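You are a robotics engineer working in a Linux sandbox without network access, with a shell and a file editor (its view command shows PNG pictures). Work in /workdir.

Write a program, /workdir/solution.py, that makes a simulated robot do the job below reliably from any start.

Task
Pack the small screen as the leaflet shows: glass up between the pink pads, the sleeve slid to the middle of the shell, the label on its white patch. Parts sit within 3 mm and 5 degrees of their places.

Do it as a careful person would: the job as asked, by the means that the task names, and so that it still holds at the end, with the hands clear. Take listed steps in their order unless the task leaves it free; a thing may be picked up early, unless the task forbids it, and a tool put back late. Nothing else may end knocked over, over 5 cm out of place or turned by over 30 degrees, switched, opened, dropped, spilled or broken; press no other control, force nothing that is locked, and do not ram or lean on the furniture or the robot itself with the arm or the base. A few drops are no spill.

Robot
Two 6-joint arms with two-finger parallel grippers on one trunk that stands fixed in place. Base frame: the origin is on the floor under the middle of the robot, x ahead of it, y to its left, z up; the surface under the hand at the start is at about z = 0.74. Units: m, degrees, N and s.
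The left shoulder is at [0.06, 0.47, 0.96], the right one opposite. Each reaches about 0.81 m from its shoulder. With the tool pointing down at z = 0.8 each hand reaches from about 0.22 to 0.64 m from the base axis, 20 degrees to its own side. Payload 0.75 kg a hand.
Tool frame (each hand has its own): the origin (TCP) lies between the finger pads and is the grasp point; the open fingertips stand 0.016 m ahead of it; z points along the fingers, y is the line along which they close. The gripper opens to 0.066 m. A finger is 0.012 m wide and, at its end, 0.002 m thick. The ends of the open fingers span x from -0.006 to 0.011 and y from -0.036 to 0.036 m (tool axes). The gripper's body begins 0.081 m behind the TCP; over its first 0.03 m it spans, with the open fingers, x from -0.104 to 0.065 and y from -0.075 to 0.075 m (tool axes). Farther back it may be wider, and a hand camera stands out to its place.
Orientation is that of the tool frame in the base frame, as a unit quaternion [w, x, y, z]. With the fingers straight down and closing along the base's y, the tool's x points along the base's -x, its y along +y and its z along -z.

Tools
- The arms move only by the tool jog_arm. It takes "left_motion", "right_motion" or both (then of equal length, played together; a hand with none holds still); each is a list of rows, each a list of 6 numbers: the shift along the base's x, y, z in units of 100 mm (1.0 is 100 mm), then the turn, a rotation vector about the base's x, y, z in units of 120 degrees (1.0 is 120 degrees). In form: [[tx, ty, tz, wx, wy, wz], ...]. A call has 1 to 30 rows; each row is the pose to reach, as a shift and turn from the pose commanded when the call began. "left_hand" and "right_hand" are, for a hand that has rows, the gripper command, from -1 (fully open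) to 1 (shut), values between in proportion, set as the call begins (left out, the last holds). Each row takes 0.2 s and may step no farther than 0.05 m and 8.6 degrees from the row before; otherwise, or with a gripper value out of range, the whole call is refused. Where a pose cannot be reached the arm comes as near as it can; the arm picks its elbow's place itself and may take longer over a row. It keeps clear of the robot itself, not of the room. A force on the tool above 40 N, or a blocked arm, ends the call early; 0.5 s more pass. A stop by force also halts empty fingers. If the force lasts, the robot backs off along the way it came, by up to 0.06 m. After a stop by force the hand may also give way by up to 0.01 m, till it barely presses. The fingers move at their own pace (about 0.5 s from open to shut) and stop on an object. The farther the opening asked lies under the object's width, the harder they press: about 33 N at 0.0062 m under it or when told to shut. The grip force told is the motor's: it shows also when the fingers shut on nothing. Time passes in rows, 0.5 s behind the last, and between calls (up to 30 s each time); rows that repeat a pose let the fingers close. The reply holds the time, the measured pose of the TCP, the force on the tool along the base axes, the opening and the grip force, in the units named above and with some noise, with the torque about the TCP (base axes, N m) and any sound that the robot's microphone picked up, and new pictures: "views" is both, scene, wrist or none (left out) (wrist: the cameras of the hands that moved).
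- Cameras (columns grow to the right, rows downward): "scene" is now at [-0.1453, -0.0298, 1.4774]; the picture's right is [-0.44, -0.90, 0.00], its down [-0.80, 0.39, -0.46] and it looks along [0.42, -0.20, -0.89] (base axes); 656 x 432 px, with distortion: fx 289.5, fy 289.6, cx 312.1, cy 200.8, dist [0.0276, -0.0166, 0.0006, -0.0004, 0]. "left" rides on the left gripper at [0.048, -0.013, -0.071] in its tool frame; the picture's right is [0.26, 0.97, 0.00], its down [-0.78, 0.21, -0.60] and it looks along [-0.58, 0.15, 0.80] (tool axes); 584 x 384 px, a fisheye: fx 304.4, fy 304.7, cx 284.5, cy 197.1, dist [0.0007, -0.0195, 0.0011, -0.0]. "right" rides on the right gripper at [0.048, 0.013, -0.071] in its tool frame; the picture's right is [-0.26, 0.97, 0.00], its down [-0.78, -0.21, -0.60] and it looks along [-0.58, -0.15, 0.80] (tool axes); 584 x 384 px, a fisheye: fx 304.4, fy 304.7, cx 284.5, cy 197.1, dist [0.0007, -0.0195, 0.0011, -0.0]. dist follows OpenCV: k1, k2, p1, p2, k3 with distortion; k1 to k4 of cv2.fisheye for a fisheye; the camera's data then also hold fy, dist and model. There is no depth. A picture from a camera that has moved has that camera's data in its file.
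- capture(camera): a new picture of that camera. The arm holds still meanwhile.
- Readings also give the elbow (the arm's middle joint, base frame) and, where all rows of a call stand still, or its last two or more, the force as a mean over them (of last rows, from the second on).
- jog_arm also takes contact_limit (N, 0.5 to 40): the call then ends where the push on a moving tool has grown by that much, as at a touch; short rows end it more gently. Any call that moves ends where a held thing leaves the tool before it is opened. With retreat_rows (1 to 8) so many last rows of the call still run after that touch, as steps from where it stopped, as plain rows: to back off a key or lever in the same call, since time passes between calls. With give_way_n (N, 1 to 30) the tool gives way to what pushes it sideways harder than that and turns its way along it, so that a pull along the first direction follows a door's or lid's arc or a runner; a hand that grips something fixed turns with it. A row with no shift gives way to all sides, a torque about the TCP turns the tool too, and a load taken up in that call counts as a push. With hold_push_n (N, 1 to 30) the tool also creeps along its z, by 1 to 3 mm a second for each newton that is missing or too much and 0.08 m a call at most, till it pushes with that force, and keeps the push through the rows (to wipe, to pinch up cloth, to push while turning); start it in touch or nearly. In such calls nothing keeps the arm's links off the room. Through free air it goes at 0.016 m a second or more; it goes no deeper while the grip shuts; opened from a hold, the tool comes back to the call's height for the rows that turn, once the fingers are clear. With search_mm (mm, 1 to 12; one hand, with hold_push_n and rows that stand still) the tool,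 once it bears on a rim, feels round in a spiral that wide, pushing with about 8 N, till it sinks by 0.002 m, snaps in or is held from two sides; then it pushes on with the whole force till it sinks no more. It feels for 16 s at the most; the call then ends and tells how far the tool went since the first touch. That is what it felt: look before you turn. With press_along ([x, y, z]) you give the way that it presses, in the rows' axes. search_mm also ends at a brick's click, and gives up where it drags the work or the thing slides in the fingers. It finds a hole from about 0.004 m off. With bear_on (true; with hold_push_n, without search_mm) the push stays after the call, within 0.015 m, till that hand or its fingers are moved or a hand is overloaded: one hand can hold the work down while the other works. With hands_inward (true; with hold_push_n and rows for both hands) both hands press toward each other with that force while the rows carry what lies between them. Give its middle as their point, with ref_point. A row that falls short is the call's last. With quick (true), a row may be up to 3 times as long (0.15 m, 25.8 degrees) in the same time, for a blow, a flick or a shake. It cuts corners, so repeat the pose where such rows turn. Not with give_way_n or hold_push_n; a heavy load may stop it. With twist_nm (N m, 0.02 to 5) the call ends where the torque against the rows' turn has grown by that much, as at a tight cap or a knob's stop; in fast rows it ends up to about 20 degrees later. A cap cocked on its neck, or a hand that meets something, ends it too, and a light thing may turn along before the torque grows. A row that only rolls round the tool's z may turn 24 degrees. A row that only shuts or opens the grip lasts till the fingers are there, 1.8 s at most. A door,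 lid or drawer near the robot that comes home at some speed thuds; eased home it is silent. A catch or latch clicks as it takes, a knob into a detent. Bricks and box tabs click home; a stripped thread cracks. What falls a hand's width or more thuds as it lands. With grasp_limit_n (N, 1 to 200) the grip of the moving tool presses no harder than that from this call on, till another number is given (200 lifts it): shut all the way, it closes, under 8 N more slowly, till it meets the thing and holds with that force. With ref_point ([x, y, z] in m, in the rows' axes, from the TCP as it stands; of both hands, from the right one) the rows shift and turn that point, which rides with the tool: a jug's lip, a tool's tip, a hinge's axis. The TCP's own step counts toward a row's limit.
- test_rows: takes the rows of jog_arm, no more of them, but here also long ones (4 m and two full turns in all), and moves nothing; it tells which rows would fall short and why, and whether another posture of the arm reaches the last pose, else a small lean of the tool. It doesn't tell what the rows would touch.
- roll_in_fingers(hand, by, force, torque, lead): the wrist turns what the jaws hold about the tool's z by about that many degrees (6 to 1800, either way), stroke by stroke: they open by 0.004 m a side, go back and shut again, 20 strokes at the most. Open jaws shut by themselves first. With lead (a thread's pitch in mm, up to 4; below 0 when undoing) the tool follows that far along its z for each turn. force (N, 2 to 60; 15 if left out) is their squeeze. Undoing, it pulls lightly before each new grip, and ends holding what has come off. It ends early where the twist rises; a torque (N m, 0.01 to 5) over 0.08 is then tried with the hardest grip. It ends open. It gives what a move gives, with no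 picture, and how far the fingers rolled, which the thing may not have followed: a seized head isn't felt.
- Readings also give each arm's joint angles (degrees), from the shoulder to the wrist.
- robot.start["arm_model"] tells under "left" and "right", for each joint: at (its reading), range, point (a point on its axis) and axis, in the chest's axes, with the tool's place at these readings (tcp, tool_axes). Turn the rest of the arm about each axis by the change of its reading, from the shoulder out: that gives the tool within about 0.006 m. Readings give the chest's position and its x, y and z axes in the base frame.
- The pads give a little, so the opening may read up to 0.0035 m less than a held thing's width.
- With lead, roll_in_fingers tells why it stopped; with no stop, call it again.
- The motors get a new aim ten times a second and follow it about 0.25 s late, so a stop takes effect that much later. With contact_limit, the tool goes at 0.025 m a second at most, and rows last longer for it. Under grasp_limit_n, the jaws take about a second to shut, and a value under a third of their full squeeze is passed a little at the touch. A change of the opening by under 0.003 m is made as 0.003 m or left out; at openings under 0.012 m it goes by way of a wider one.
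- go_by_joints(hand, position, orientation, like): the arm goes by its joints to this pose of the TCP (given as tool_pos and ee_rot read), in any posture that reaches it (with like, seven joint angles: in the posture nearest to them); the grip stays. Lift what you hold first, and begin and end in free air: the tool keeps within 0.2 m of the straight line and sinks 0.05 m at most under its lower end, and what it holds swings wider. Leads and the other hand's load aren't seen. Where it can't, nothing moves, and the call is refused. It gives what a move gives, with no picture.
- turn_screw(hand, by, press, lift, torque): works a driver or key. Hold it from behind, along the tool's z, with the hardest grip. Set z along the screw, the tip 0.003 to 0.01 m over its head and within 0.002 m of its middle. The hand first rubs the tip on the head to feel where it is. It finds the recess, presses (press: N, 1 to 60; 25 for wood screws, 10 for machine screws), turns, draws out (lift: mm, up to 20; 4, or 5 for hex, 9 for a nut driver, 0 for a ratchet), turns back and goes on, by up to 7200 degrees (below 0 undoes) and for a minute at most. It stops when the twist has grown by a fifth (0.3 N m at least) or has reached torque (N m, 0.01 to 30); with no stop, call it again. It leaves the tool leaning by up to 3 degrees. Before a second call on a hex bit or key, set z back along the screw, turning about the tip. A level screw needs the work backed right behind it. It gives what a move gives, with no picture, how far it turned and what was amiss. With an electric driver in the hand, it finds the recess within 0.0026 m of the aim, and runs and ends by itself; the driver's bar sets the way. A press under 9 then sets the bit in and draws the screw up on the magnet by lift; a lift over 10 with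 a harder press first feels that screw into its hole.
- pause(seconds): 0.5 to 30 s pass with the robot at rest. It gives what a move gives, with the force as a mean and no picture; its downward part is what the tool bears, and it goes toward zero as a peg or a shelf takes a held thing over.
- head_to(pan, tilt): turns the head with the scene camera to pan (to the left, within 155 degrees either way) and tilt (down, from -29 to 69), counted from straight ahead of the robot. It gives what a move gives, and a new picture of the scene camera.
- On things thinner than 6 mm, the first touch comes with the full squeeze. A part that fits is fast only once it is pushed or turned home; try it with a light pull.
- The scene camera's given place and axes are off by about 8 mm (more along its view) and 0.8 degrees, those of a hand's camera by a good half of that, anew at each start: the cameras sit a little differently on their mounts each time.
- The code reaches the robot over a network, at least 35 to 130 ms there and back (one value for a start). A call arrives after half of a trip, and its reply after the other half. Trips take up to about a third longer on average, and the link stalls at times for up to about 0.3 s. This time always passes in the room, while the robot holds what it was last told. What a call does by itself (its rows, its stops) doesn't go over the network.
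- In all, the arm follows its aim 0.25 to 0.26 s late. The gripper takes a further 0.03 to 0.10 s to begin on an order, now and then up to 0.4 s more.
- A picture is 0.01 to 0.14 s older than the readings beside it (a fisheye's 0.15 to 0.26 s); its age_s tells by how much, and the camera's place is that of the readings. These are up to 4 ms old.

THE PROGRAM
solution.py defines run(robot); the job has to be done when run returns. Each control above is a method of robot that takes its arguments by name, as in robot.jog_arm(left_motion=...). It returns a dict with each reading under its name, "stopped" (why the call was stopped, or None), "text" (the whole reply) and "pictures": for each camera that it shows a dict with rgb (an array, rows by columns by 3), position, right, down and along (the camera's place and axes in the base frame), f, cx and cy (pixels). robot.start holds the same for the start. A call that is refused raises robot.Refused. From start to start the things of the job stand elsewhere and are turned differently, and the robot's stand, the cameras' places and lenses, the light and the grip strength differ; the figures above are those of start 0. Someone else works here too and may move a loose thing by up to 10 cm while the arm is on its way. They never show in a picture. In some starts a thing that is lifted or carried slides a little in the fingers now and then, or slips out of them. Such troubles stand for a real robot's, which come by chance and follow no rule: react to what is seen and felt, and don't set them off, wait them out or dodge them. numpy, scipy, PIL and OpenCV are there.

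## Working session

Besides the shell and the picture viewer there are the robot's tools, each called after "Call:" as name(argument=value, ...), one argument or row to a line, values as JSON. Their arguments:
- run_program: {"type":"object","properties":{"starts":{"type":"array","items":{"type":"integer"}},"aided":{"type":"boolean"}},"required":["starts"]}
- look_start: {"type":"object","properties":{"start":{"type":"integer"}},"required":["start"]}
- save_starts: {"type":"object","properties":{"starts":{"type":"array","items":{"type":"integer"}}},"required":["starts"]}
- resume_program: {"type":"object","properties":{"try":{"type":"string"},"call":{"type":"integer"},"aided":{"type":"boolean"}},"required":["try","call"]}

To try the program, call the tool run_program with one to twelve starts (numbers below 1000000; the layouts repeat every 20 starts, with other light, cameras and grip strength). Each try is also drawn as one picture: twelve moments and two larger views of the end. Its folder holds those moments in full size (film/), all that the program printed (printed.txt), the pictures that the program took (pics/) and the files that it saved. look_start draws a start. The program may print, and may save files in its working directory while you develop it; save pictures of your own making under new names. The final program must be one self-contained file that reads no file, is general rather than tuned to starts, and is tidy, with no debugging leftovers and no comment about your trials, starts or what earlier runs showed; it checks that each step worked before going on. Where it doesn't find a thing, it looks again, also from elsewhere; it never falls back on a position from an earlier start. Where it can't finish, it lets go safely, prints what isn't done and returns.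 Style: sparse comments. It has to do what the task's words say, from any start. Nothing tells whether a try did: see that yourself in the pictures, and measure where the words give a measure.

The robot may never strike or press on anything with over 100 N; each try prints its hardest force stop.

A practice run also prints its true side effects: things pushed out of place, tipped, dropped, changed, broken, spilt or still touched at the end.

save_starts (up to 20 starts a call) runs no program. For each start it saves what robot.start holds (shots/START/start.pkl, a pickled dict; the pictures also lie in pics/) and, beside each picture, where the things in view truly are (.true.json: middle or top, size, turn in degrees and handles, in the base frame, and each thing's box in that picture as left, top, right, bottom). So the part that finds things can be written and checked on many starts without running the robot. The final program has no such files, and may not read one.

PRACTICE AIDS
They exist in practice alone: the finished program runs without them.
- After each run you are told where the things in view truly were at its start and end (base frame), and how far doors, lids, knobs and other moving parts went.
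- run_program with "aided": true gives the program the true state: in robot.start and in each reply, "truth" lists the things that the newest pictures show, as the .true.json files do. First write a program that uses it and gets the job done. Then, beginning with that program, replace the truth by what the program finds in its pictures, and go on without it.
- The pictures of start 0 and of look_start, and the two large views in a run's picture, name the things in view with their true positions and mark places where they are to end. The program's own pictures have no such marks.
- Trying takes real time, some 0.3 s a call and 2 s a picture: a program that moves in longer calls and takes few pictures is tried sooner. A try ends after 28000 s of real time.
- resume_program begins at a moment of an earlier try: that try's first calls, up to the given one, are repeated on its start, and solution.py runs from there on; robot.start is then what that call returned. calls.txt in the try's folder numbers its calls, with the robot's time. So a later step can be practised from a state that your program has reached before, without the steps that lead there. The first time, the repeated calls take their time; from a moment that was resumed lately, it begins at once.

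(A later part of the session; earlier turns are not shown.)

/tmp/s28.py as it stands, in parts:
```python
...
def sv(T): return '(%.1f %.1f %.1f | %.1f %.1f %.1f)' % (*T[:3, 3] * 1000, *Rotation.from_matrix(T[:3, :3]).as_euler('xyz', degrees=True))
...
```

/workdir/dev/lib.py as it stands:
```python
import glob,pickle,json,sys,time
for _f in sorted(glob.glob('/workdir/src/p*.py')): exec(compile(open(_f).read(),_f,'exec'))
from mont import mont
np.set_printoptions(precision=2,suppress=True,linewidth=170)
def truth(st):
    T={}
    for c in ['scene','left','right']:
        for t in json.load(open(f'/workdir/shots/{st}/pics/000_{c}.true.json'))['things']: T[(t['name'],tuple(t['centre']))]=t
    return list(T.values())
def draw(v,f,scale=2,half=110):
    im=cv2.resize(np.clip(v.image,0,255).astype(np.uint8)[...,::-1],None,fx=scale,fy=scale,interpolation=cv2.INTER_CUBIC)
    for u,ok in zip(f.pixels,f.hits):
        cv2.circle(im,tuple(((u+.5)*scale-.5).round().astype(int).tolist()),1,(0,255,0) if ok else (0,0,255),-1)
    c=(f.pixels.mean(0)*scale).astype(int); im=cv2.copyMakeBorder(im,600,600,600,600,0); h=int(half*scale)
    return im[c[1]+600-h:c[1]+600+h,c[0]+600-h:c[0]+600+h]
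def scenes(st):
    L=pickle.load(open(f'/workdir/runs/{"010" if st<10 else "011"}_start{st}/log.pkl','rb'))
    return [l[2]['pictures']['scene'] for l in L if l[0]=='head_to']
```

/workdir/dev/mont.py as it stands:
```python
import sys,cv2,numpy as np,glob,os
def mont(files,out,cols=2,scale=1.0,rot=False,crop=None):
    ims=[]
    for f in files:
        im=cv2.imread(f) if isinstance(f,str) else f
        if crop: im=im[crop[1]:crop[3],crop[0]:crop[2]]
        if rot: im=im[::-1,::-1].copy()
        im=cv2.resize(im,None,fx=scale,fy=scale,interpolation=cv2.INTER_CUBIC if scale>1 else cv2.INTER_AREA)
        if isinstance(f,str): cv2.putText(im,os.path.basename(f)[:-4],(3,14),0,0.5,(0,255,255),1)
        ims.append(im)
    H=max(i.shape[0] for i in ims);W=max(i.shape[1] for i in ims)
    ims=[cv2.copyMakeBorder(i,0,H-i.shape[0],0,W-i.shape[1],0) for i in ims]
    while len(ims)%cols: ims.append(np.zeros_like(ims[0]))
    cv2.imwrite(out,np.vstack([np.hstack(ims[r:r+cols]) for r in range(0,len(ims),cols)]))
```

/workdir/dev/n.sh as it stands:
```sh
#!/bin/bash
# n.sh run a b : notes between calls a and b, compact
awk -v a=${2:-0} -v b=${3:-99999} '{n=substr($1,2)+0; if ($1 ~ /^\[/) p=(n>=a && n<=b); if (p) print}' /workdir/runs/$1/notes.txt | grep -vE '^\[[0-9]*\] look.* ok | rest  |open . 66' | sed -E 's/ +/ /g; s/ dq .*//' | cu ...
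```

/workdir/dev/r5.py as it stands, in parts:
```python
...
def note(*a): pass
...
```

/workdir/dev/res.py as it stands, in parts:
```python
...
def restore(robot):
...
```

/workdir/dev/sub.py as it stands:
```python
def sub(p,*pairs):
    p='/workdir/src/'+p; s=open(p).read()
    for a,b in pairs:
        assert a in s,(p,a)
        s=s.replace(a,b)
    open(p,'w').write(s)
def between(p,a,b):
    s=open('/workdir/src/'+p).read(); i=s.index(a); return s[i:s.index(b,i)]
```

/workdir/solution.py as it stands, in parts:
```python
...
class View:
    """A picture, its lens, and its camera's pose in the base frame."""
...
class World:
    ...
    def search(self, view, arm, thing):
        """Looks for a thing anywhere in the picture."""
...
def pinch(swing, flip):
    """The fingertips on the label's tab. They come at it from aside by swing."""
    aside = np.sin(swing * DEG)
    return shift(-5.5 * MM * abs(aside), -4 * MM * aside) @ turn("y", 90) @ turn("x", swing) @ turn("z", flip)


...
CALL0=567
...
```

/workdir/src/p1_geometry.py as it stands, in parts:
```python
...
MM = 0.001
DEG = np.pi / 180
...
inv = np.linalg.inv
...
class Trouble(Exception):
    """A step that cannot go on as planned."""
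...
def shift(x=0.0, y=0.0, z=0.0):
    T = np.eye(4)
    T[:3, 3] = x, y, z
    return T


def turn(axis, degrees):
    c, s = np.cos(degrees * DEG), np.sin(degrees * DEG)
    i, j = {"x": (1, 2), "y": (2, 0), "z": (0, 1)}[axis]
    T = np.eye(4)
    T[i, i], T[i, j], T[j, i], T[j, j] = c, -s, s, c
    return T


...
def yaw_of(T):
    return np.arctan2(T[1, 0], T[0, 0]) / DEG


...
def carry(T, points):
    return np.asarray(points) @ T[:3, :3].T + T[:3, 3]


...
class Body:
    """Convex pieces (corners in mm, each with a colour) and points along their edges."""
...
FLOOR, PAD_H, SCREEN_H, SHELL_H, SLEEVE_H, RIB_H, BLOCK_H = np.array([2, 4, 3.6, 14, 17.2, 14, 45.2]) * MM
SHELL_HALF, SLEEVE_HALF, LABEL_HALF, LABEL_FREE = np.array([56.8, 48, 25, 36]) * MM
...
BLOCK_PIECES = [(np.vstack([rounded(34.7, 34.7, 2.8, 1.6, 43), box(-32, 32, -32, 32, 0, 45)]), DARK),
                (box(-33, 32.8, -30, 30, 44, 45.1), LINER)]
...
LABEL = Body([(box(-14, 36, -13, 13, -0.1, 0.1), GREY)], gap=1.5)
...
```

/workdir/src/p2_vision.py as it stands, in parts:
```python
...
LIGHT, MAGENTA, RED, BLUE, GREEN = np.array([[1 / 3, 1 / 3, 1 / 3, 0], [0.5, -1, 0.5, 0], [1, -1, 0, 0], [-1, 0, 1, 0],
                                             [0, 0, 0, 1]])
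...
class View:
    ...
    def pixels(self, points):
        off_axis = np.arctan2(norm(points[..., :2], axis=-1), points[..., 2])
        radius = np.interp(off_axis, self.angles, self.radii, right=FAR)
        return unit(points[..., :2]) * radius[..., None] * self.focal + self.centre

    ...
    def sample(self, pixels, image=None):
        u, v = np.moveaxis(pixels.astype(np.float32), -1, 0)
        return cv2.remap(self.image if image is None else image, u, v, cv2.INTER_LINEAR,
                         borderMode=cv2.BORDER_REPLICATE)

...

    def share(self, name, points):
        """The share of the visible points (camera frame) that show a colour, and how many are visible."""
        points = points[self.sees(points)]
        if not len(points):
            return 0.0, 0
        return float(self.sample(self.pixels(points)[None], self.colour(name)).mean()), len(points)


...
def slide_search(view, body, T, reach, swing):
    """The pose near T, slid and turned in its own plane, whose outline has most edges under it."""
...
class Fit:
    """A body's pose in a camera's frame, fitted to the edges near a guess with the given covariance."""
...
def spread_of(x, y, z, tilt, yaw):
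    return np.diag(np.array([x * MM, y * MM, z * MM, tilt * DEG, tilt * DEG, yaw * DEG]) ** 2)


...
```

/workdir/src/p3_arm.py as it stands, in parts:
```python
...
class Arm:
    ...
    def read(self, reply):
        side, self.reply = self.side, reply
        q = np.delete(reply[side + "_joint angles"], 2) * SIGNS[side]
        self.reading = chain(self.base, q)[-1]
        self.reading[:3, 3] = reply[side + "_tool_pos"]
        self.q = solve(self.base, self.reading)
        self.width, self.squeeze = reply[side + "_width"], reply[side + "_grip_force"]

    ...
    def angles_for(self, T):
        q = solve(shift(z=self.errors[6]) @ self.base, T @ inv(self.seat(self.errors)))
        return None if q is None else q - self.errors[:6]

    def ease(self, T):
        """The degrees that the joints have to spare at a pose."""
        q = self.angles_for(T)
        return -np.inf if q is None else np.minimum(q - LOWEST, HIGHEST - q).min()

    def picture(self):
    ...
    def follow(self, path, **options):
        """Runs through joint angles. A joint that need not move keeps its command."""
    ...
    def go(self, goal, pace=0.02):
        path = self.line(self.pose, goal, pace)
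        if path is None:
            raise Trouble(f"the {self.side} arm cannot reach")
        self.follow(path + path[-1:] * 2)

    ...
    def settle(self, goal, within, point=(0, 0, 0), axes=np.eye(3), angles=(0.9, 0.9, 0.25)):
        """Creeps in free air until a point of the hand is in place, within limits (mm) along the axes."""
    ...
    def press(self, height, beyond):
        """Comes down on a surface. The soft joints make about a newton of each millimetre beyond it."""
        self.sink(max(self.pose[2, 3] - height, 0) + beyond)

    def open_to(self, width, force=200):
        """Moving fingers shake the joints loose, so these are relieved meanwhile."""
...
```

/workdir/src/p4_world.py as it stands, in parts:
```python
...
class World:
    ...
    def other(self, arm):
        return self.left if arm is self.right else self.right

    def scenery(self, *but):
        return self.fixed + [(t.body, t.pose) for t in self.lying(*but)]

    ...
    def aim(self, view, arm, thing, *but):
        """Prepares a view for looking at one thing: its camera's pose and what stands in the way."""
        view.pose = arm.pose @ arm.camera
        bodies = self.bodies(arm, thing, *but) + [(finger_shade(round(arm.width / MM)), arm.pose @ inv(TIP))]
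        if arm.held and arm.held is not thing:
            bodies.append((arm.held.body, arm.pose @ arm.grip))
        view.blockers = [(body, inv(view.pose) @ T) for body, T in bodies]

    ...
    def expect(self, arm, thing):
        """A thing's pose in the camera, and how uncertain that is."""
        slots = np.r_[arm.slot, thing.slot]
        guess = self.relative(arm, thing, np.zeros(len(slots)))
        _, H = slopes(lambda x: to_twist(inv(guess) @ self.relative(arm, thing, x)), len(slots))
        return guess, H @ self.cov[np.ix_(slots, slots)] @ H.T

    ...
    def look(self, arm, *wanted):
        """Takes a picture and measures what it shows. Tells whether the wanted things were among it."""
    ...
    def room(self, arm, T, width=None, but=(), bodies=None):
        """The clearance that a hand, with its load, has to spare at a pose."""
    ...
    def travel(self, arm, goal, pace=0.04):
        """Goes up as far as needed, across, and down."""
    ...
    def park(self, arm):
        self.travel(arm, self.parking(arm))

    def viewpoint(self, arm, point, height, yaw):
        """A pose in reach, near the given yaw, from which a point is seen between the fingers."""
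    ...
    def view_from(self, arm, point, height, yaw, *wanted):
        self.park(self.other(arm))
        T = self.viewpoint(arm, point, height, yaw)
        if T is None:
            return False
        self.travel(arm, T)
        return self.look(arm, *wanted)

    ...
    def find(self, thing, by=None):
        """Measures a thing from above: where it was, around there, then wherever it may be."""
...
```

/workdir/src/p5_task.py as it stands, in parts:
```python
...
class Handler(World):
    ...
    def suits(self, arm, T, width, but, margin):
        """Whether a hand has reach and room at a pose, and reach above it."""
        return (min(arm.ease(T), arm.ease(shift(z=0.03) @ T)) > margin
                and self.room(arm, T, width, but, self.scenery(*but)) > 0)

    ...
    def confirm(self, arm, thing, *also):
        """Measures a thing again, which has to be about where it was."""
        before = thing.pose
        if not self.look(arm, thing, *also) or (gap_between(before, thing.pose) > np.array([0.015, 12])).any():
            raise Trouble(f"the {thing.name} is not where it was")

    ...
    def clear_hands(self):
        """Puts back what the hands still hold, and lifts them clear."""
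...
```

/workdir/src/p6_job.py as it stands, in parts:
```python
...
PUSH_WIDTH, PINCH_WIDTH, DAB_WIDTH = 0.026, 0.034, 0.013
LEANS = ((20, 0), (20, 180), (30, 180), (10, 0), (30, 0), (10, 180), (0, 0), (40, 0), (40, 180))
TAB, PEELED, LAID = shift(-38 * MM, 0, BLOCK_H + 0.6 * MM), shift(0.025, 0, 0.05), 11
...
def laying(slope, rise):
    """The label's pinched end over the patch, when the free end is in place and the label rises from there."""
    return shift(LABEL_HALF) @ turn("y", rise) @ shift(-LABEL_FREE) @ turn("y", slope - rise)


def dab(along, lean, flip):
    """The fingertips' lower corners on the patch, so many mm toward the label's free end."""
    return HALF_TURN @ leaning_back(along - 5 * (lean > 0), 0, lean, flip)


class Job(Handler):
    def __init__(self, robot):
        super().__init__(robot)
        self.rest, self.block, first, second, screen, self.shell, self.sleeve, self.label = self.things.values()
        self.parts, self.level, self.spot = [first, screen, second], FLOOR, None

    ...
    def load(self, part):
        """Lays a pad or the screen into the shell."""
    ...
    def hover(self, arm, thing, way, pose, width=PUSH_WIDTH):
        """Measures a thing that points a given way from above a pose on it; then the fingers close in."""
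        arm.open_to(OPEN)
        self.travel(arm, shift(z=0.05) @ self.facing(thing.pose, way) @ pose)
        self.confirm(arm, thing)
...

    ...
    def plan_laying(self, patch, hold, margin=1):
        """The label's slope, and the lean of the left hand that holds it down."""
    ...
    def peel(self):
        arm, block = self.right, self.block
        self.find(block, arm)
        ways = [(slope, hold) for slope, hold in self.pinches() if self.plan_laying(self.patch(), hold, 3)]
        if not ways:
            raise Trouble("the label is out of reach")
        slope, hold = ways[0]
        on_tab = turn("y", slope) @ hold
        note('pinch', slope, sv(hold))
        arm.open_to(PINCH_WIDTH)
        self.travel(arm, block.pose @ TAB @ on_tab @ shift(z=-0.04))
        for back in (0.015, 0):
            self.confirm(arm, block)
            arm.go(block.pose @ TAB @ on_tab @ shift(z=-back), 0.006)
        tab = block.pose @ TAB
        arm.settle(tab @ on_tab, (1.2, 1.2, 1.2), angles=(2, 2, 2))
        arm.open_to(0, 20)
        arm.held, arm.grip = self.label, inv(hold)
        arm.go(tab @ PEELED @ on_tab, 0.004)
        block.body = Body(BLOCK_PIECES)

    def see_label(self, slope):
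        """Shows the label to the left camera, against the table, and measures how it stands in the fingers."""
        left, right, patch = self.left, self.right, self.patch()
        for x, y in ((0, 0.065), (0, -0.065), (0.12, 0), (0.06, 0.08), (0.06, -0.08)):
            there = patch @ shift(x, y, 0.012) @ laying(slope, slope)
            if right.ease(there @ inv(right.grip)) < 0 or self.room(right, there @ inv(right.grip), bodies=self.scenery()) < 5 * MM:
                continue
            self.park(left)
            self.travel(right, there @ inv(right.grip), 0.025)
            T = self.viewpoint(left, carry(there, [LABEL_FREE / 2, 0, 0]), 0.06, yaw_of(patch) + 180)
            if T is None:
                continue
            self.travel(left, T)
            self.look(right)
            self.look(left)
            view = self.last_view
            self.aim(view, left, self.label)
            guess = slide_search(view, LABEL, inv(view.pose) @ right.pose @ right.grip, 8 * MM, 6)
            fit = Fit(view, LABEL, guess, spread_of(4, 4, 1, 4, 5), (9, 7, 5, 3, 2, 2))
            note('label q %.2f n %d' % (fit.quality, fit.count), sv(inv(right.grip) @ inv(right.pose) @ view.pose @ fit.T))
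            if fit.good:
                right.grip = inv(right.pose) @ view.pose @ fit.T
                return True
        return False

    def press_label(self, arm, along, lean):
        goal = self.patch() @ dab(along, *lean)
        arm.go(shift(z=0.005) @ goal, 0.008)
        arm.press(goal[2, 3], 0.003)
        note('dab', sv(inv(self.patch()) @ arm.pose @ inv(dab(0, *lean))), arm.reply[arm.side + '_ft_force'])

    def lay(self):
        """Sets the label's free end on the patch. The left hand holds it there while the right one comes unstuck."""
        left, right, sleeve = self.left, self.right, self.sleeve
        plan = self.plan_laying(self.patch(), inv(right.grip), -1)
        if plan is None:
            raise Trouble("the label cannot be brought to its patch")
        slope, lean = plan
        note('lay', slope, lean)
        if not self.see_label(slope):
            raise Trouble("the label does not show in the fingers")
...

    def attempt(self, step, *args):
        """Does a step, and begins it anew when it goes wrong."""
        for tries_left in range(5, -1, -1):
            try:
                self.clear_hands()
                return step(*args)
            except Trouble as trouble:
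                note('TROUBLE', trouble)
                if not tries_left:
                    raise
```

Call:
resume_program(
  try="031_start10",
  call=567,
)

```text
start 10: the program ran to its end; ended at 1073 s after 63 calls; force stops 0; side effects: none; picture: runs/033_start10/film.png
truly, at the start (base frame, m): moulded screen shell middle [0.477, -0.067, 0.747], turned -166.0 degrees; foam pad middle [0.339, 0.114, 0.756], turned 3.0 degrees; small phone screen middle [0.334, 0.209, 0.756], turned 3.0 degrees; foam pad middle [0.329, 0.304, 0.756], turned 3.0 degrees; card sleeve middle [0.346, -0.222, 0.749], turned 70.0 degrees; sleeve label middle [0.412, -0.363, 0.785], turned -25.0 degrees; ribbed pad rest middle [0.334, 0.209, 0.747], turned -87.0 degrees; label block middle [0.436, -0.375, 0.762], turned -115.0 degrees; sleeve leaflet middle [0.715, 0.008, 0.873], turned -77.0 degrees
truly, at the end (base frame, m): moulded screen shell middle [0.355, -0.13, 0.748], turned 116.0 degrees; foam pad middle [0.339, 0.114, 0.756], turned 3.0 degrees; small phone screen middle [0.334, 0.209, 0.756], turned 3.0 degrees; foam pad middle [0.329, 0.304, 0.756], turned 3.0 degrees; card sleeve middle [0.355, -0.13, 0.749], turned -64.0 degrees; sleeve label middle [0.359, -0.131, 0.757], turned 116.0 degrees; label block middle [0.436, -0.375, 0.762], turned -115.0 degrees; ribbed pad rest middle [0.334, 0.209, 0.747], turned -87.0 degrees; sleeve leaflet middle [0.715, 0.008, 0.873], turned -77.0 degrees
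olution.py", line 1583, in run
    w.peel(); w.lay(); w.smooth()
                       ~~~~~~~~^^
  File "solution.py", line 1551, in smooth
    self.hover(arm, self.sleeve, self.patch()[:3, 0], shift(z=SLEEVE_H) @ dab(stations[0], *lean), DAB_WIDTH)
    ~~~~~~~~~~^^^^^^^^^^^^^^^^^^^^^^^^^^^^^^^^^^^^^^^^^^^^^^^^^^^^^^^^^^^^^^^^^^^^^^^^^^^^^^^^^^^^^^^^^^^^^^^
  File "solution.py", line 1322, in hover
    self.travel(arm, shift(z=0.05) @ self.facing(thing.pose, way) @ pose)
    ~~~~~~~~~~~^^^^^^^^^^^^^^^^^^^^^^^^^^^^^^^^^^^^^^^^^^^^^^^^^^^^^^^^^^
  File "solution.py", line 957, in travel
    raise Trouble(f"the {arm.side} arm has no free way")
<run_path>.Trouble: the left arm has no free way
```

```bash
cd /workdir/dev; ./n.sh 033_start10 567 640 | grep -v File | cut -c1-140 | head -50; python show.py 033_start10 590-626 s=0.9 c=5 crop=140,90,450,330
```

```text
[569] r block q 0.87 n 239 d 209 chi 2.5 inn (-0.4 0.1 0.9 | 0.5 0.0 -0.0) (433.7 -373.0 740.0 | 0.0 -0.0 -25.0)
[569] pinch 35 (0.0 0.0 0.0 | 90.0 0.0 90.0)
[570] open r 34.0 -> 34.0 f 0.0 moved [-1.13 -0.22 -0.03]
[574] r block q 0.75 n 170 d 187 chi 3.3 inn (-0.5 -1.5 -0.3 | -0.5 0.0 -0.2) (433.7 -372.9 740.0 | -0.0 -0.0 -25.1)
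[576] r block q 0.79 n 150 d 162 chi 1.5 inn (0.1 0.1 0.4 | -0.2 -0.0 -0.1) (433.6 -372.9 740.0 | -0.0 -0.0 -25.2)
[580] settle r 3 off (0.2 -0.3 0.6 | -0.0 0.4 0.1)
[582] open r 0.0 -> 0.0 f 22.1 moved [1.56 0.52 1.66]
[584] lay 40 (30, 0)
[592] l sleeve q 1.00 n 116 d 215 chi 3.3 inn (0.5 0.6 -1.1 | 0.9 -0.0 0.0) (351.6 -128.2 740.0 | 0.0 -0.0 -64.2)
[592] label q 0.99 n 178 (0.3 -1.3 1.2 | -0.6 -0.3 -0.7)
[595] r sleeve q 1.00 n 69 d 135 chi 3.0 inn (0.8 1.1 -0.4 | 0.3 -0.1 0.2) (351.9 -128.4 740.0 | 0.0 -0.0 -64.2)
[596] open l 13.0 -> 13.3 f 0.0 moved [0.41 1.43 0.02]
[597] l sleeve q 0.98 n 91 d 166 chi 1.2 inn (0.5 0.6 -0.1 | 0.6 0.0 0.1) (351.9 -128.3 740.0 | 0.0 -0.0 -64.2)
[602] settle r 4 off (-0.5 -0.6 0.3 | 0.5 0.3 -0.6)
[602] above (24.7 -1.9 2.6 | -0.4 40.5 0.4)
[605] sink r 2 off 0.4 moved (0.6 -3.5 1.9 | 0.3 0.0 0.1)
[605] touch (23.7 -1.3 -1.4 | -0.3 40.8 0.4)
[607] laid (-0.3 -1.0 -0.6 | -0.3 0.4 -0.0)
[610] dab (19.9 0.8 1.0 | -0.0 -0.5 -0.0) [0.3, 0.1, 3.0]
[612] open r 13.0 -> 12.4 f 0.0 moved [0.59 1.02 0.99]
[616] back [0.5, 1.3, -2.1]
[619] back [0.1, 1.2, -1.1]
[622] back [0.7, -0.6, -1.4]
[629] r sleeve q 0.83 n 69 d 208 chi 1.0 inn (0.7 0.3 -0.4 | 0.3 -0.2 -0.2) (351.9 -128.4 740.0 | 0.0 -0.0 -64.2)
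[630] Traceback (most recent call last):
 try: _run(REC)
 ~~~~^^^^^
 w.peel(); w.lay(); w.smooth()
 ~~~~~~~~^^
 self.hover(arm, self.sleeve, self.patch()[:3, 0], shift(z=SLEEVE_H) @ dab(stations[0], *lean), DAB_WIDTH)
 ~~~~~~~~~~^^^^^^^^^^^^^^^^^^^^^^^^^^^^^^^^^^^^^^^^^^^^^^^^^^^^^^^^^^^^^^^^^^^^^^^^^^^^^^^^^^^^^^^^^^^^^^^
 self.travel(arm, shift(z=0.05) @ self.facing(thing.pose, way) @ pose)
 ~~~~~~~~~~~^^^^^^^^^^^^^^^^^^^^^^^^^^^^^^^^^^^^^^^^^^^^^^^^^^^^^^^^^^
 raise Trouble(f"the {arm.side} arm has no free way")
<run_path>.Trouble: the left arm has no free way

[591, 592, 595, 597, 603, 606, 608, 611, 613, 615, 616, 618, 619, 621, 622]
```

View /workdir/v/a.png

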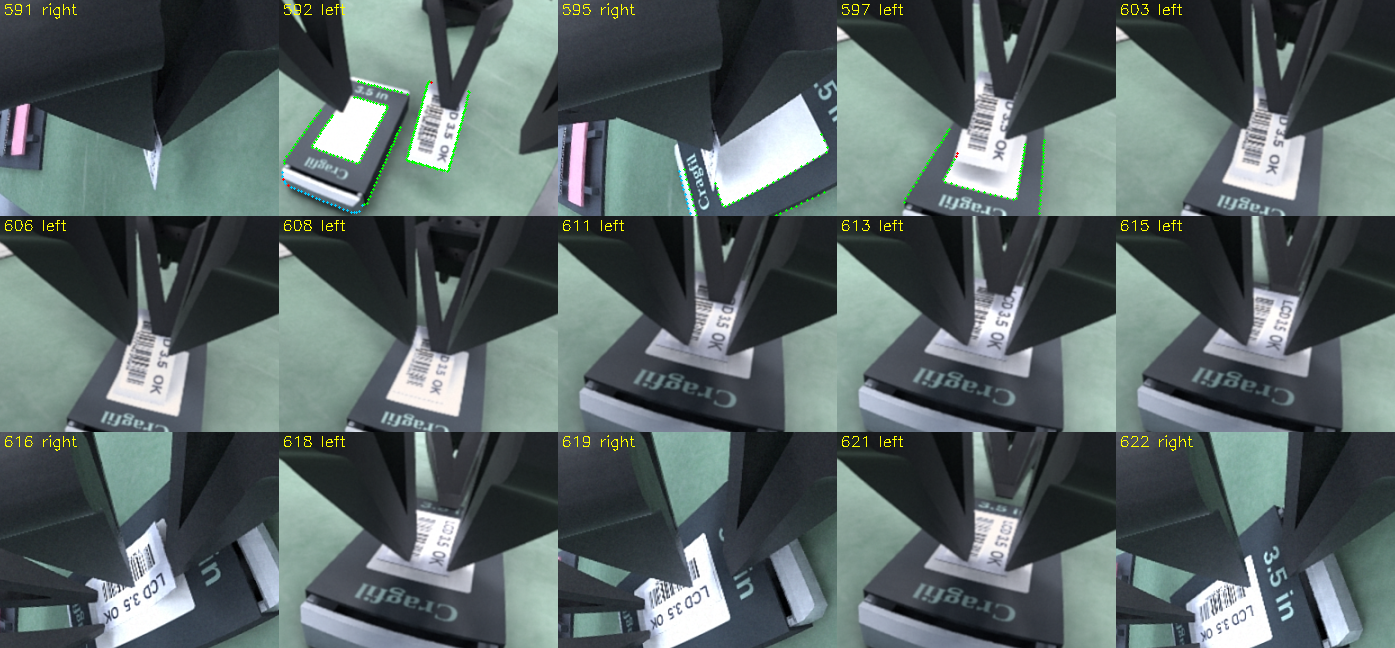

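```bash
cd /workdir; ls runs/033_start10 runs/033_start10/film | head -40; python -c "
import json;t=json.load(open('shots/10/pics/000_scene.true.json'))['things']
for x in t:
    if 'label' in x['name']: print(x)"; cd dev; python show.py 033_start10 592 597 603 606 608 629 s=2 c=3 crop=170,120,400,310
```

```text
runs/033_start10:
calls.txt
film
film.png
fits.pkl
log.pkl
notes.txt
pics
printed.txt
snaps.pkl
solution.py

runs/033_start10/film:
00_0s.png
01_40s.png
02_78s.png
03_112s.png
04_168s.png
05_241s.png
06_381s.png
07_525s.png
08_687s.png
09_804s.png
10_945s.png
11_1073s.png
{'name': 'sleeve label', 'centre': [0.412, -0.363, 0.785], 'size': [0.05, 0.026, 0.0], 'yaw': -25.0, 'tilt': 0, 'foot_top_z': [0.785, 0.786], 'box': [459, 210, 473, 226]}
{'name': 'label block', 'centre': [0.436, -0.375, 0.762], 'size': [0.07, 0.07, 0.045], 'yaw': -115.0, 'tilt': 0, 'foot_top_z': [0.74, 0.785], 'box': [448, 200, 482, 233]}
[592, 597, 603, 606, 608, 629]
```

View /workdir/v/a.png

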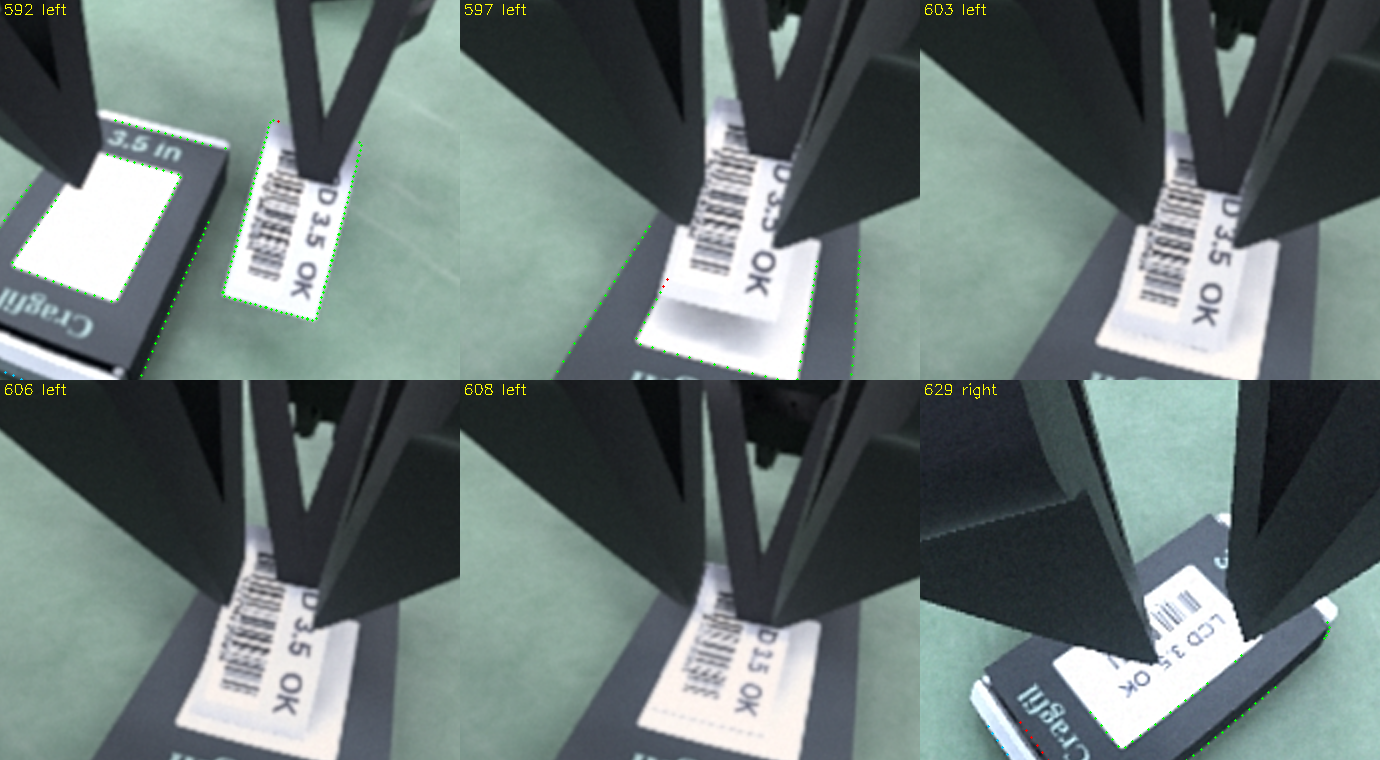

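```bash
cd /workdir/dev; cat > /tmp/e5.py <<'E'
exec(open('/workdir/dev/sub.py').read())
sub('p2_vision.py',
('''    def share(self, name, points):''','''    def flatten(self, T, xs, ys):
        """The brightness of a plane at T (camera frame), between limits in mm, at two pixels a millimetre."""
        grid = np.stack(np.meshgrid(np.arange(*xs, 0.5), np.arange(*ys, 0.5), [0], indexing="ij"), -1)[:, :, 0] * MM
        light = (self.sample(self.pixels(carry(T, grid))) @ LIGHT).astype(np.float32)
        return cv2.GaussianBlur(light, (0, 0), 1.2) - cv2.GaussianBlur(light, (0, 0), 8)

    def share(self, name, points):'''))
sub('p6_job.py',
("self.parts, self.level, self.spot = [first, screen, second], FLOOR, None",
 "self.parts, self.level = [first, screen, second], FLOOR\n        self.spot = self.lettering = None"),
("        block.body = Body(BLOCK_PIECES)\n",""),
(between('p6_job.py','    def see_label(','    def attempt('),
'''    def see_label(self, slope):
        """Shows the label to the left camera, against the table, and measures how it stands in the fingers."""
        left, right, patch = self.left, self.right, self.patch()
        for x, y in ((0, 0.065), (0, -0.065), (0.12, 0), (0.06, 0.08), (0.06, -0.08)):
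            there = patch @ shift(x, y, 0.012) @ laying(slope, slope)
            if right.ease(there @ inv(right.grip)) < 0 or self.room(right, there @ inv(right.grip), bodies=self.scenery()) < 5 * MM:
                continue
            self.park(left)
            self.travel(right, there @ inv(right.grip), 0.025)
            T = self.viewpoint(left, carry(there, [LABEL_FREE / 2, 0, 0]), 0.06, yaw_of(patch) + 180)
            if T is None:
                continue
            self.travel(left, T)
            self.look(left)
            view = self.last_view
            right.read(self.robot.pause(seconds=0.5))
            self.aim(view, left, self.label)
            guess = slide_search(view, LABEL, inv(view.pose) @ right.pose @ right.grip, 8 * MM, 6)
            for loose in (1, 10):
                fit = Fit(view, LABEL, guess, spread_of(4, 4, 0.05 * loose, 0.3 * loose, 5), (9, 7, 5, 3, 2, 2))
                note('label q %.2f n %d' % (fit.quality, fit.count), sv(inv(right.grip) @ inv(right.pose) @ view.pose @ fit.T))
                if fit.good:
                    right.grip, self.lettering = inv(right.pose) @ view.pose @ fit.T, view.flatten(fit.T, (6, 35), (-12, 12))
                    return True
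        return False

    def tab_shows(self):
        self.find(self.block, self.right)
        tab = np.mgrid[-12:-2:6j, -10:10:9j, 0:0:1j].reshape(3, -1).T * MM
        return self.last_view.share("bright", carry(self.expect(self.right, self.block)[0] @ TAB, tab))[0] > 0.4

    def laying_plan(self):
        plan = self.plan_laying(self.patch(), inv(self.right.grip), -2)
        if plan is None:
            raise Trouble("the label cannot be brought to its patch")
        return plan

    def bring_label(self):
        """Peels the label and sets its free end on the patch."""
        left, right, sleeve = self.left, self.right, self.sleeve
        self.find(sleeve, left)
        if not right.held:
            self.peel()
        slope, lean = self.laying_plan()
        note('lay', slope, lean)

        def over(height):
            return shift(z=height * MM) @ self.patch() @ laying(slope, slope) @ inv(right.grip)

        self.park(left)
        self.travel(right, over(14), 0.025)
        self.confirm(right, sleeve)
        if not self.see_label(slope) and self.tab_shows():
            right.held = None
            raise Trouble("the label is still on its block")
        self.travel(left, shift(z=0.045) @ self.patch() @ dab(40, *lean))
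        self.travel(right, over(12), 0.025)
        self.confirm(left, sleeve)
        right.go(over(4.5), 0.005)
        for height in (4, 2, 0, -2):
            right.settle(over(height), (0.7, 0.7, 1), carry(right.grip, [LABEL_FREE, 0, 0]), self.patch()[:3, :3], (1.5, 1.5, 1.5))
            note('end', sv(inv(self.patch()) @ right.pose @ right.grip @ shift(LABEL_FREE))); left.picture(); right.picture()

    def press_label(self, arm, along, lean):
        goal = self.patch() @ dab(along, *lean)
        arm.go(shift(z=0.005) @ goal, 0.008)
        arm.press(goal[2, 3], 0.003)
        note('dab', sv(inv(self.patch()) @ arm.pose @ inv(dab(0, *lean))), arm.reply[arm.side + '_ft_force'])

    def leave_label(self):
        """Lowers the label about its stuck end. The left hand holds it there while the right one comes unstuck."""
        left, right, patch = self.left, self.right, self.patch()
        slope, lean = self.laying_plan()
        height = (right.pose @ right.grip - patch)[2, 3]
        rises = np.linspace(np.arcsin(np.clip(height / LABEL_FREE, 0, 1)) / DEG, LAID, 9)
        right.follow([right.angles_for(patch @ laying(slope, rise) @ inv(right.grip)) for rise in [*rises[1:], LAID]])
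        note('laid', sv(inv(patch @ laying(slope, LAID)) @ right.pose @ right.grip))
        left.open_to(DAB_WIDTH)
        self.press_label(left, 17, lean); left.picture()
        right.open_to(DAB_WIDTH)
        right.go(shift(*-0.03 * patch[:3, 0]) @ shift(z=0.003) @ right.pose, 0.003); left.picture()
        right.held = None
        for arm in (right, left):
            arm.go(shift(z=0.03) @ arm.pose, 0.008)

    def label_offset(self, arm):
        """How far (mm, degrees) the label's lettering lies from its place; None if it is not on the patch."""
        T = inv(self.last_view.pose) @ self.patch() @ shift(LABEL_HALF - LABEL_FREE)
        scores = np.array([cv2.matchTemplate(self.last_view.flatten(T @ shift(0.02) @ turn("z", yaw), (-22, 23), (-20, 20)),
                                             self.lettering, cv2.TM_CCOEFF_NORMED) for yaw in range(-10, 11)])
        yaw, x, y = np.unravel_index(scores.argmax(), scores.shape)
        there = shift(0.02) @ turn("z", yaw - 10) @ shift((x / 2 - 28) * MM, (y / 2 - 8) * MM)
        there = shift(LABEL_HALF - LABEL_FREE) @ there @ shift(LABEL_FREE - LABEL_HALF)
        print('label %.2f' % scores.max(), sv(there))

    def smooth(self):
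        """Presses the label on, from its free end to its tab."""
        self.find(self.sleeve, self.left)
        stations, both = (21, 11, 1, -10, -21), (self.shell, self.sleeve)
        for arm, lean in itertools.product(self.arms, ((0, 0), (0, 180), *LEANS)):
            if all(self.suits(arm, self.patch() @ dab(x, *lean), DAB_WIDTH, both, 1) for x in stations):
                break
        else:
            raise Trouble("no hand can press the label on")
        self.park(self.other(arm))
        self.hover(arm, self.sleeve, self.patch()[:3, 0], shift(z=SLEEVE_H) @ dab(stations[0], *lean), DAB_WIDTH)
        for along in stations:
            self.press_label(arm, along, lean)
            arm.go(shift(z=0.006) @ arm.pose, 0.008)
        arm.go(shift(z=0.03) @ arm.pose, 0.008)

'''))
E
python /tmp/e5.py
cat > y2.py <<'E'
def labelling(w):
    for s in (w.bring_label,w.leave_label,w.smooth): w.attempt(s)
    w.clear_hands()
    for a,y in ((w.right,0),(w.left,180)):
        w.view_from(a,w.patch()[:3,3],0.03,yaw_of(w.patch())+y,w.sleeve); w.label_offset(a)
def run(robot):
    labelling(restore(robot))
E
python res.py 031_start10 567 y2.py
```

```text
1709 solution.py
```

Call:
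resume_program(
  try="031_start10",
  call=567,
)

```text
start 10: the program ran to its end; ended at 1166 s after 111 calls; force stops 0; side effects: none; picture: runs/034_start10/film.png
truly, at the start (base frame, m): moulded screen shell middle [0.477, -0.067, 0.747], turned -166.0 degrees; foam pad middle [0.339, 0.114, 0.756], turned 3.0 degrees; small phone screen middle [0.334, 0.209, 0.756], turned 3.0 degrees; foam pad middle [0.329, 0.304, 0.756], turned 3.0 degrees; card sleeve middle [0.346, -0.222, 0.749], turned 70.0 degrees; sleeve label middle [0.412, -0.363, 0.785], turned -25.0 degrees; ribbed pad rest middle [0.334, 0.209, 0.747], turned -87.0 degrees; label block middle [0.436, -0.375, 0.762], turned -115.0 degrees; sleeve leaflet middle [0.715, 0.008, 0.873], turned -77.0 degrees
truly, at the end (base frame, m): moulded screen shell middle [0.355, -0.127, 0.748], turned 116.0 degrees; foam pad middle [0.339, 0.114, 0.756], turned 3.0 degrees; small phone screen middle [0.334, 0.209, 0.756], turned 3.0 degrees; foam pad middle [0.329, 0.304, 0.756], turned 3.0 degrees; card sleeve middle [0.355, -0.128, 0.749], turned -64.0 degrees; sleeve label middle [0.357, -0.128, 0.757], turned 116.0 degrees; label block middle [0.436, -0.375, 0.762], turned -115.0 degrees; ribbed pad rest middle [0.334, 0.209, 0.747], turned -87.0 degrees; sleeve leaflet middle [0.715, 0.008, 0.873], turned -77.0 degrees
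label 0.96 (-2.0 -1.5 0.0 | 0.0 0.0 0.0)
label 0.92 (1.0 -2.0 0.0 | 0.0 0.0 0.0)
```

```bash
cd /workdir/dev; ./n.sh 034_start10 567 700 | grep -vE "File|open" | cut -c1-125 | head -50; cat > ov.py <<'E'
# ov.py RUN : label pictures between first 'end' note and first 'dab'
import sys,re,subprocess
t=open(f'/workdir/runs/{sys.argv[1]}/notes.txt').read()
e=[int(n) for n in re.findall(r'\[(\d+)\] end',t)]; lab=[int(n) for n in re.findall(r'\[(\d+)\] label q',t)]; d=[int(n) for n in re.findall(r'\[(\d+)\] dab',t)]
last=[int(n) for n in re.findall(r'\[(\d+)\] look',t)][-2:]
ns=[lab[-1]-1,e[0]+1,e[1]+1,e[2]+1,e[3]+1,e[0]+2,e[1]+2,e[2]+2,e[3]+2,d[0]+1,d[0]+4]+last
subprocess.run(['python','show.py',sys.argv[1],*map(str,ns),'raw','s=1.05','c=5','crop=170,130,430,360'])
E
python ov.py 034_start10
```

```text
[571] l shell q 0.96 n 47 d 215 chi 1.2 inn (-0.2 -0.5 0.5 | 0.8 0.8 0.6) (352.1 -128.0 740.8 | 0.0 -0.0 -64.2)
[571] l sleeve q 1.00 n 144 d 217 chi 3.4 inn (0.1 0.6 -0.9 | 0.2 -0.6 -0.3) (351.8 -128.2 740.0 | 0.0 -0.0 -64.1)
[575] r block q 0.85 n 239 d 207 chi 2.6 inn (-0.2 0.4 1.1 | 0.4 0.0 0.0) (433.9 -372.9 740.0 | 0.0 -0.0 -25.0)
[575] pinch 35 (0.0 0.0 0.0 | 90.0 0.0 90.0)
[580] r block q 0.74 n 172 d 187 chi 3.0 inn (-0.5 -1.7 -0.2 | -0.5 0.1 -0.3) (433.9 -372.8 740.0 | -0.0 -0.0 -25.1)
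[582] r block q 0.80 n 166 d 163 chi 1.0 inn (-0.0 -0.1 0.3 | -0.2 -0.0 -0.1) (433.8 -372.8 740.0 | -0.0 -0.0 -25.1)
[585] settle r 2 off (0.7 -0.8 0.9 | 0.1 0.6 0.2)
[589] lay 40 (30, 0)
[593] r sleeve q 1.00 n 57 d 136 chi 2.2 inn (0.3 1.3 -0.3 | 0.2 0.1 0.1) (351.9 -128.1 740.0 | 0.0 -0.0 -64.2)
[598] l sleeve q 1.00 n 115 d 215 chi 2.4 inn (0.3 0.4 -1.0 | 0.7 0.1 0.0) (351.9 -128.1 739.9 | 0.0 -0.0 -64.2)
[599] label q 1.00 n 178 (-0.1 -2.2 0.0 | -0.1 -0.0 -0.9)
[602] l sleeve q 1.00 n 116 d 166 chi 3.2 inn (0.6 0.5 0.1 | 0.6 0.3 0.2) (351.9 -128.0 740.0 | 0.0 -0.0 -64.1)
[603] settle r 0 off (-0.2 -0.1 -0.4 | 0.0 0.0 -0.4)
[603] end (24.6 -0.2 4.2 | -0.4 40.0 0.0)
[611] settle r 6 off (-0.1 0.3 -0.3 | 0.5 0.7 -0.5)
[611] end (24.8 0.4 2.2 | 0.1 40.5 0.9)
[625] settle r 12 off (-0.0 0.3 0.2 | 0.6 0.4 -0.2)
[625] end (25.1 0.2 -0.2 | 0.2 40.6 0.6)
[631] settle r 4 off (-0.8 0.2 0.0 | 0.9 0.5 -0.1)
[631] end (24.8 -0.4 -2.3 | 0.3 40.9 0.7)
[634] laid (-0.1 -1.5 -1.1 | -0.2 0.3 0.1)
[637] dab (19.3 -0.4 1.3 | 0.3 -0.7 0.1) [-1.7, 2.7, 3.9]
[648] l shell q 0.98 n 46 d 214 chi 1.3 inn (0.4 0.8 0.4 | 0.6 0.1 -0.0) (352.2 -127.8 741.0 | 0.0 -0.0 -64.3)
[648] l sleeve q 0.94 n 141 d 216 chi 6.2 inn (1.0 0.9 -1.3 | 0.8 0.0 0.2) (352.0 -128.1 739.9 | 0.0 -0.0 -64.1)
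[650] l sleeve q 0.93 n 148 d 158 chi 8.9 inn (1.4 1.3 -0.2 | 0.4 0.3 0.3) (352.1 -128.3 739.9 | 0.0 -0.0 -64.0)
[653] dab (22.8 0.1 0.7 | -0.1 -1.0 -0.1) [-2.7, 4.8, 2.0]
[656] dab (12.7 0.2 0.5 | 0.0 -0.7 0.2) [-1.9, 3.6, 2.6]
[659] dab (4.2 0.5 0.7 | 0.1 -0.9 -0.2) [-1.6, 5.0, 3.4]
[662] dab (-7.8 -0.3 0.7 | -0.0 -0.9 0.1) [-3.3, 5.5, 3.1]
[665] dab (-18.0 -0.6 0.7 | -0.1 -0.7 0.1) [-0.4, 3.9, 4.5]
[673] r shell q 1.00 n 34 d 140 chi 12.8 inn (-2.5 1.6 0.2 | 0.0 0.1 0.1) (352.1 -127.2 741.1 | 0.0 -0.0 -64.3)
[673] r sleeve q 1.00 n 153 d 141 chi 7.6 inn (0.5 0.6 -0.6 | 0.1 -0.1 0.1) (352.2 -127.6 739.9 | 0.0 -0.0 -64.0)
[678] l sleeve q 1.00 n 150 d 140 chi 28.5 inn (-2.3 0.8 -0.6 | 0.2 -0.0 0.1) (352.2 -127.5 739.9 | 0.0 0.0 -64.0)
[598, 604, 612, 626, 632, 605, 613, 627, 633, 638, 641, 673, 678]
```

View /workdir/v/a.png

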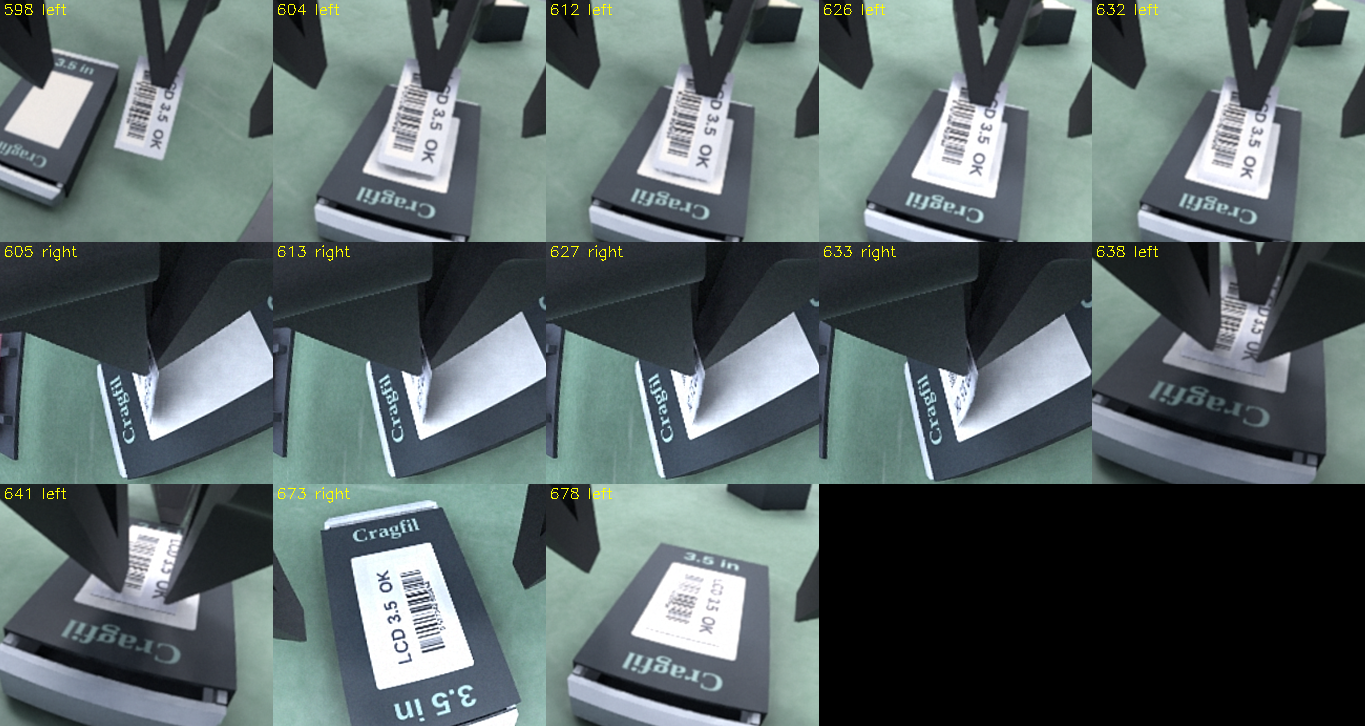

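```bash
cd /workdir/dev; cat > dr.py <<'E'
from lib import *
import re
ims=[]
for run,n,hold in (('033_start10',591,pinch(0,90)),('031_start3',None,pinch(20,90))):
    d='/workdir/runs/'+run; LL=pickle.load(open(d+'/log.pkl','rb')); L=[l for l in LL if l[0] not in('dev','fit')]
    m=re.search(r'^CALL0=(\d+)',open(d+'/solution.py').read(),re.M); L=[('x',{},{})]*(int(m[1]) if m else 0)+L
    if n is None: continue
    dv=[l[1] for l in LL if l[0]=='dev' and l[1]['n']==n][0]; v=View(L[n][2]['pictures']['right'])
    for droop in (0,2):
        T=inv(dv['cam'])@dv['tip']@inv(hold)@shift(y=-1.5*MM)
        x=np.linspace(0,36,13); z=-droop*(x/36)**1.5
        P=np.vstack([np.c_[x,x*0+s*13,z] for s in (1,-1)]+[np.c_[np.full(9,36),np.linspace(-13,13,9),np.full(9,-droop)]])*MM
        px=v.pixels(carry(T,P)); s=6; im=cv2.resize(np.asarray(L[n][2]['pictures']['right']['rgb'])[...,::-1],None,fx=s,fy=s,interpolation=cv2.INTER_CUBIC)
        for u in px: cv2.circle(im,tuple(((u+.5)*s-.5).round().astype(int).tolist()),2,(0,0,255),-1)
        c=(px.mean(0)*s).astype(int); ims.append(im[max(c[1]-300,0):c[1]+300,c[0]-130:c[0]+130][::-1,::-1].copy())
mont(ims,'/workdir/v/a.png',4)
E
python dr.py
```

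```text
(no output)
```

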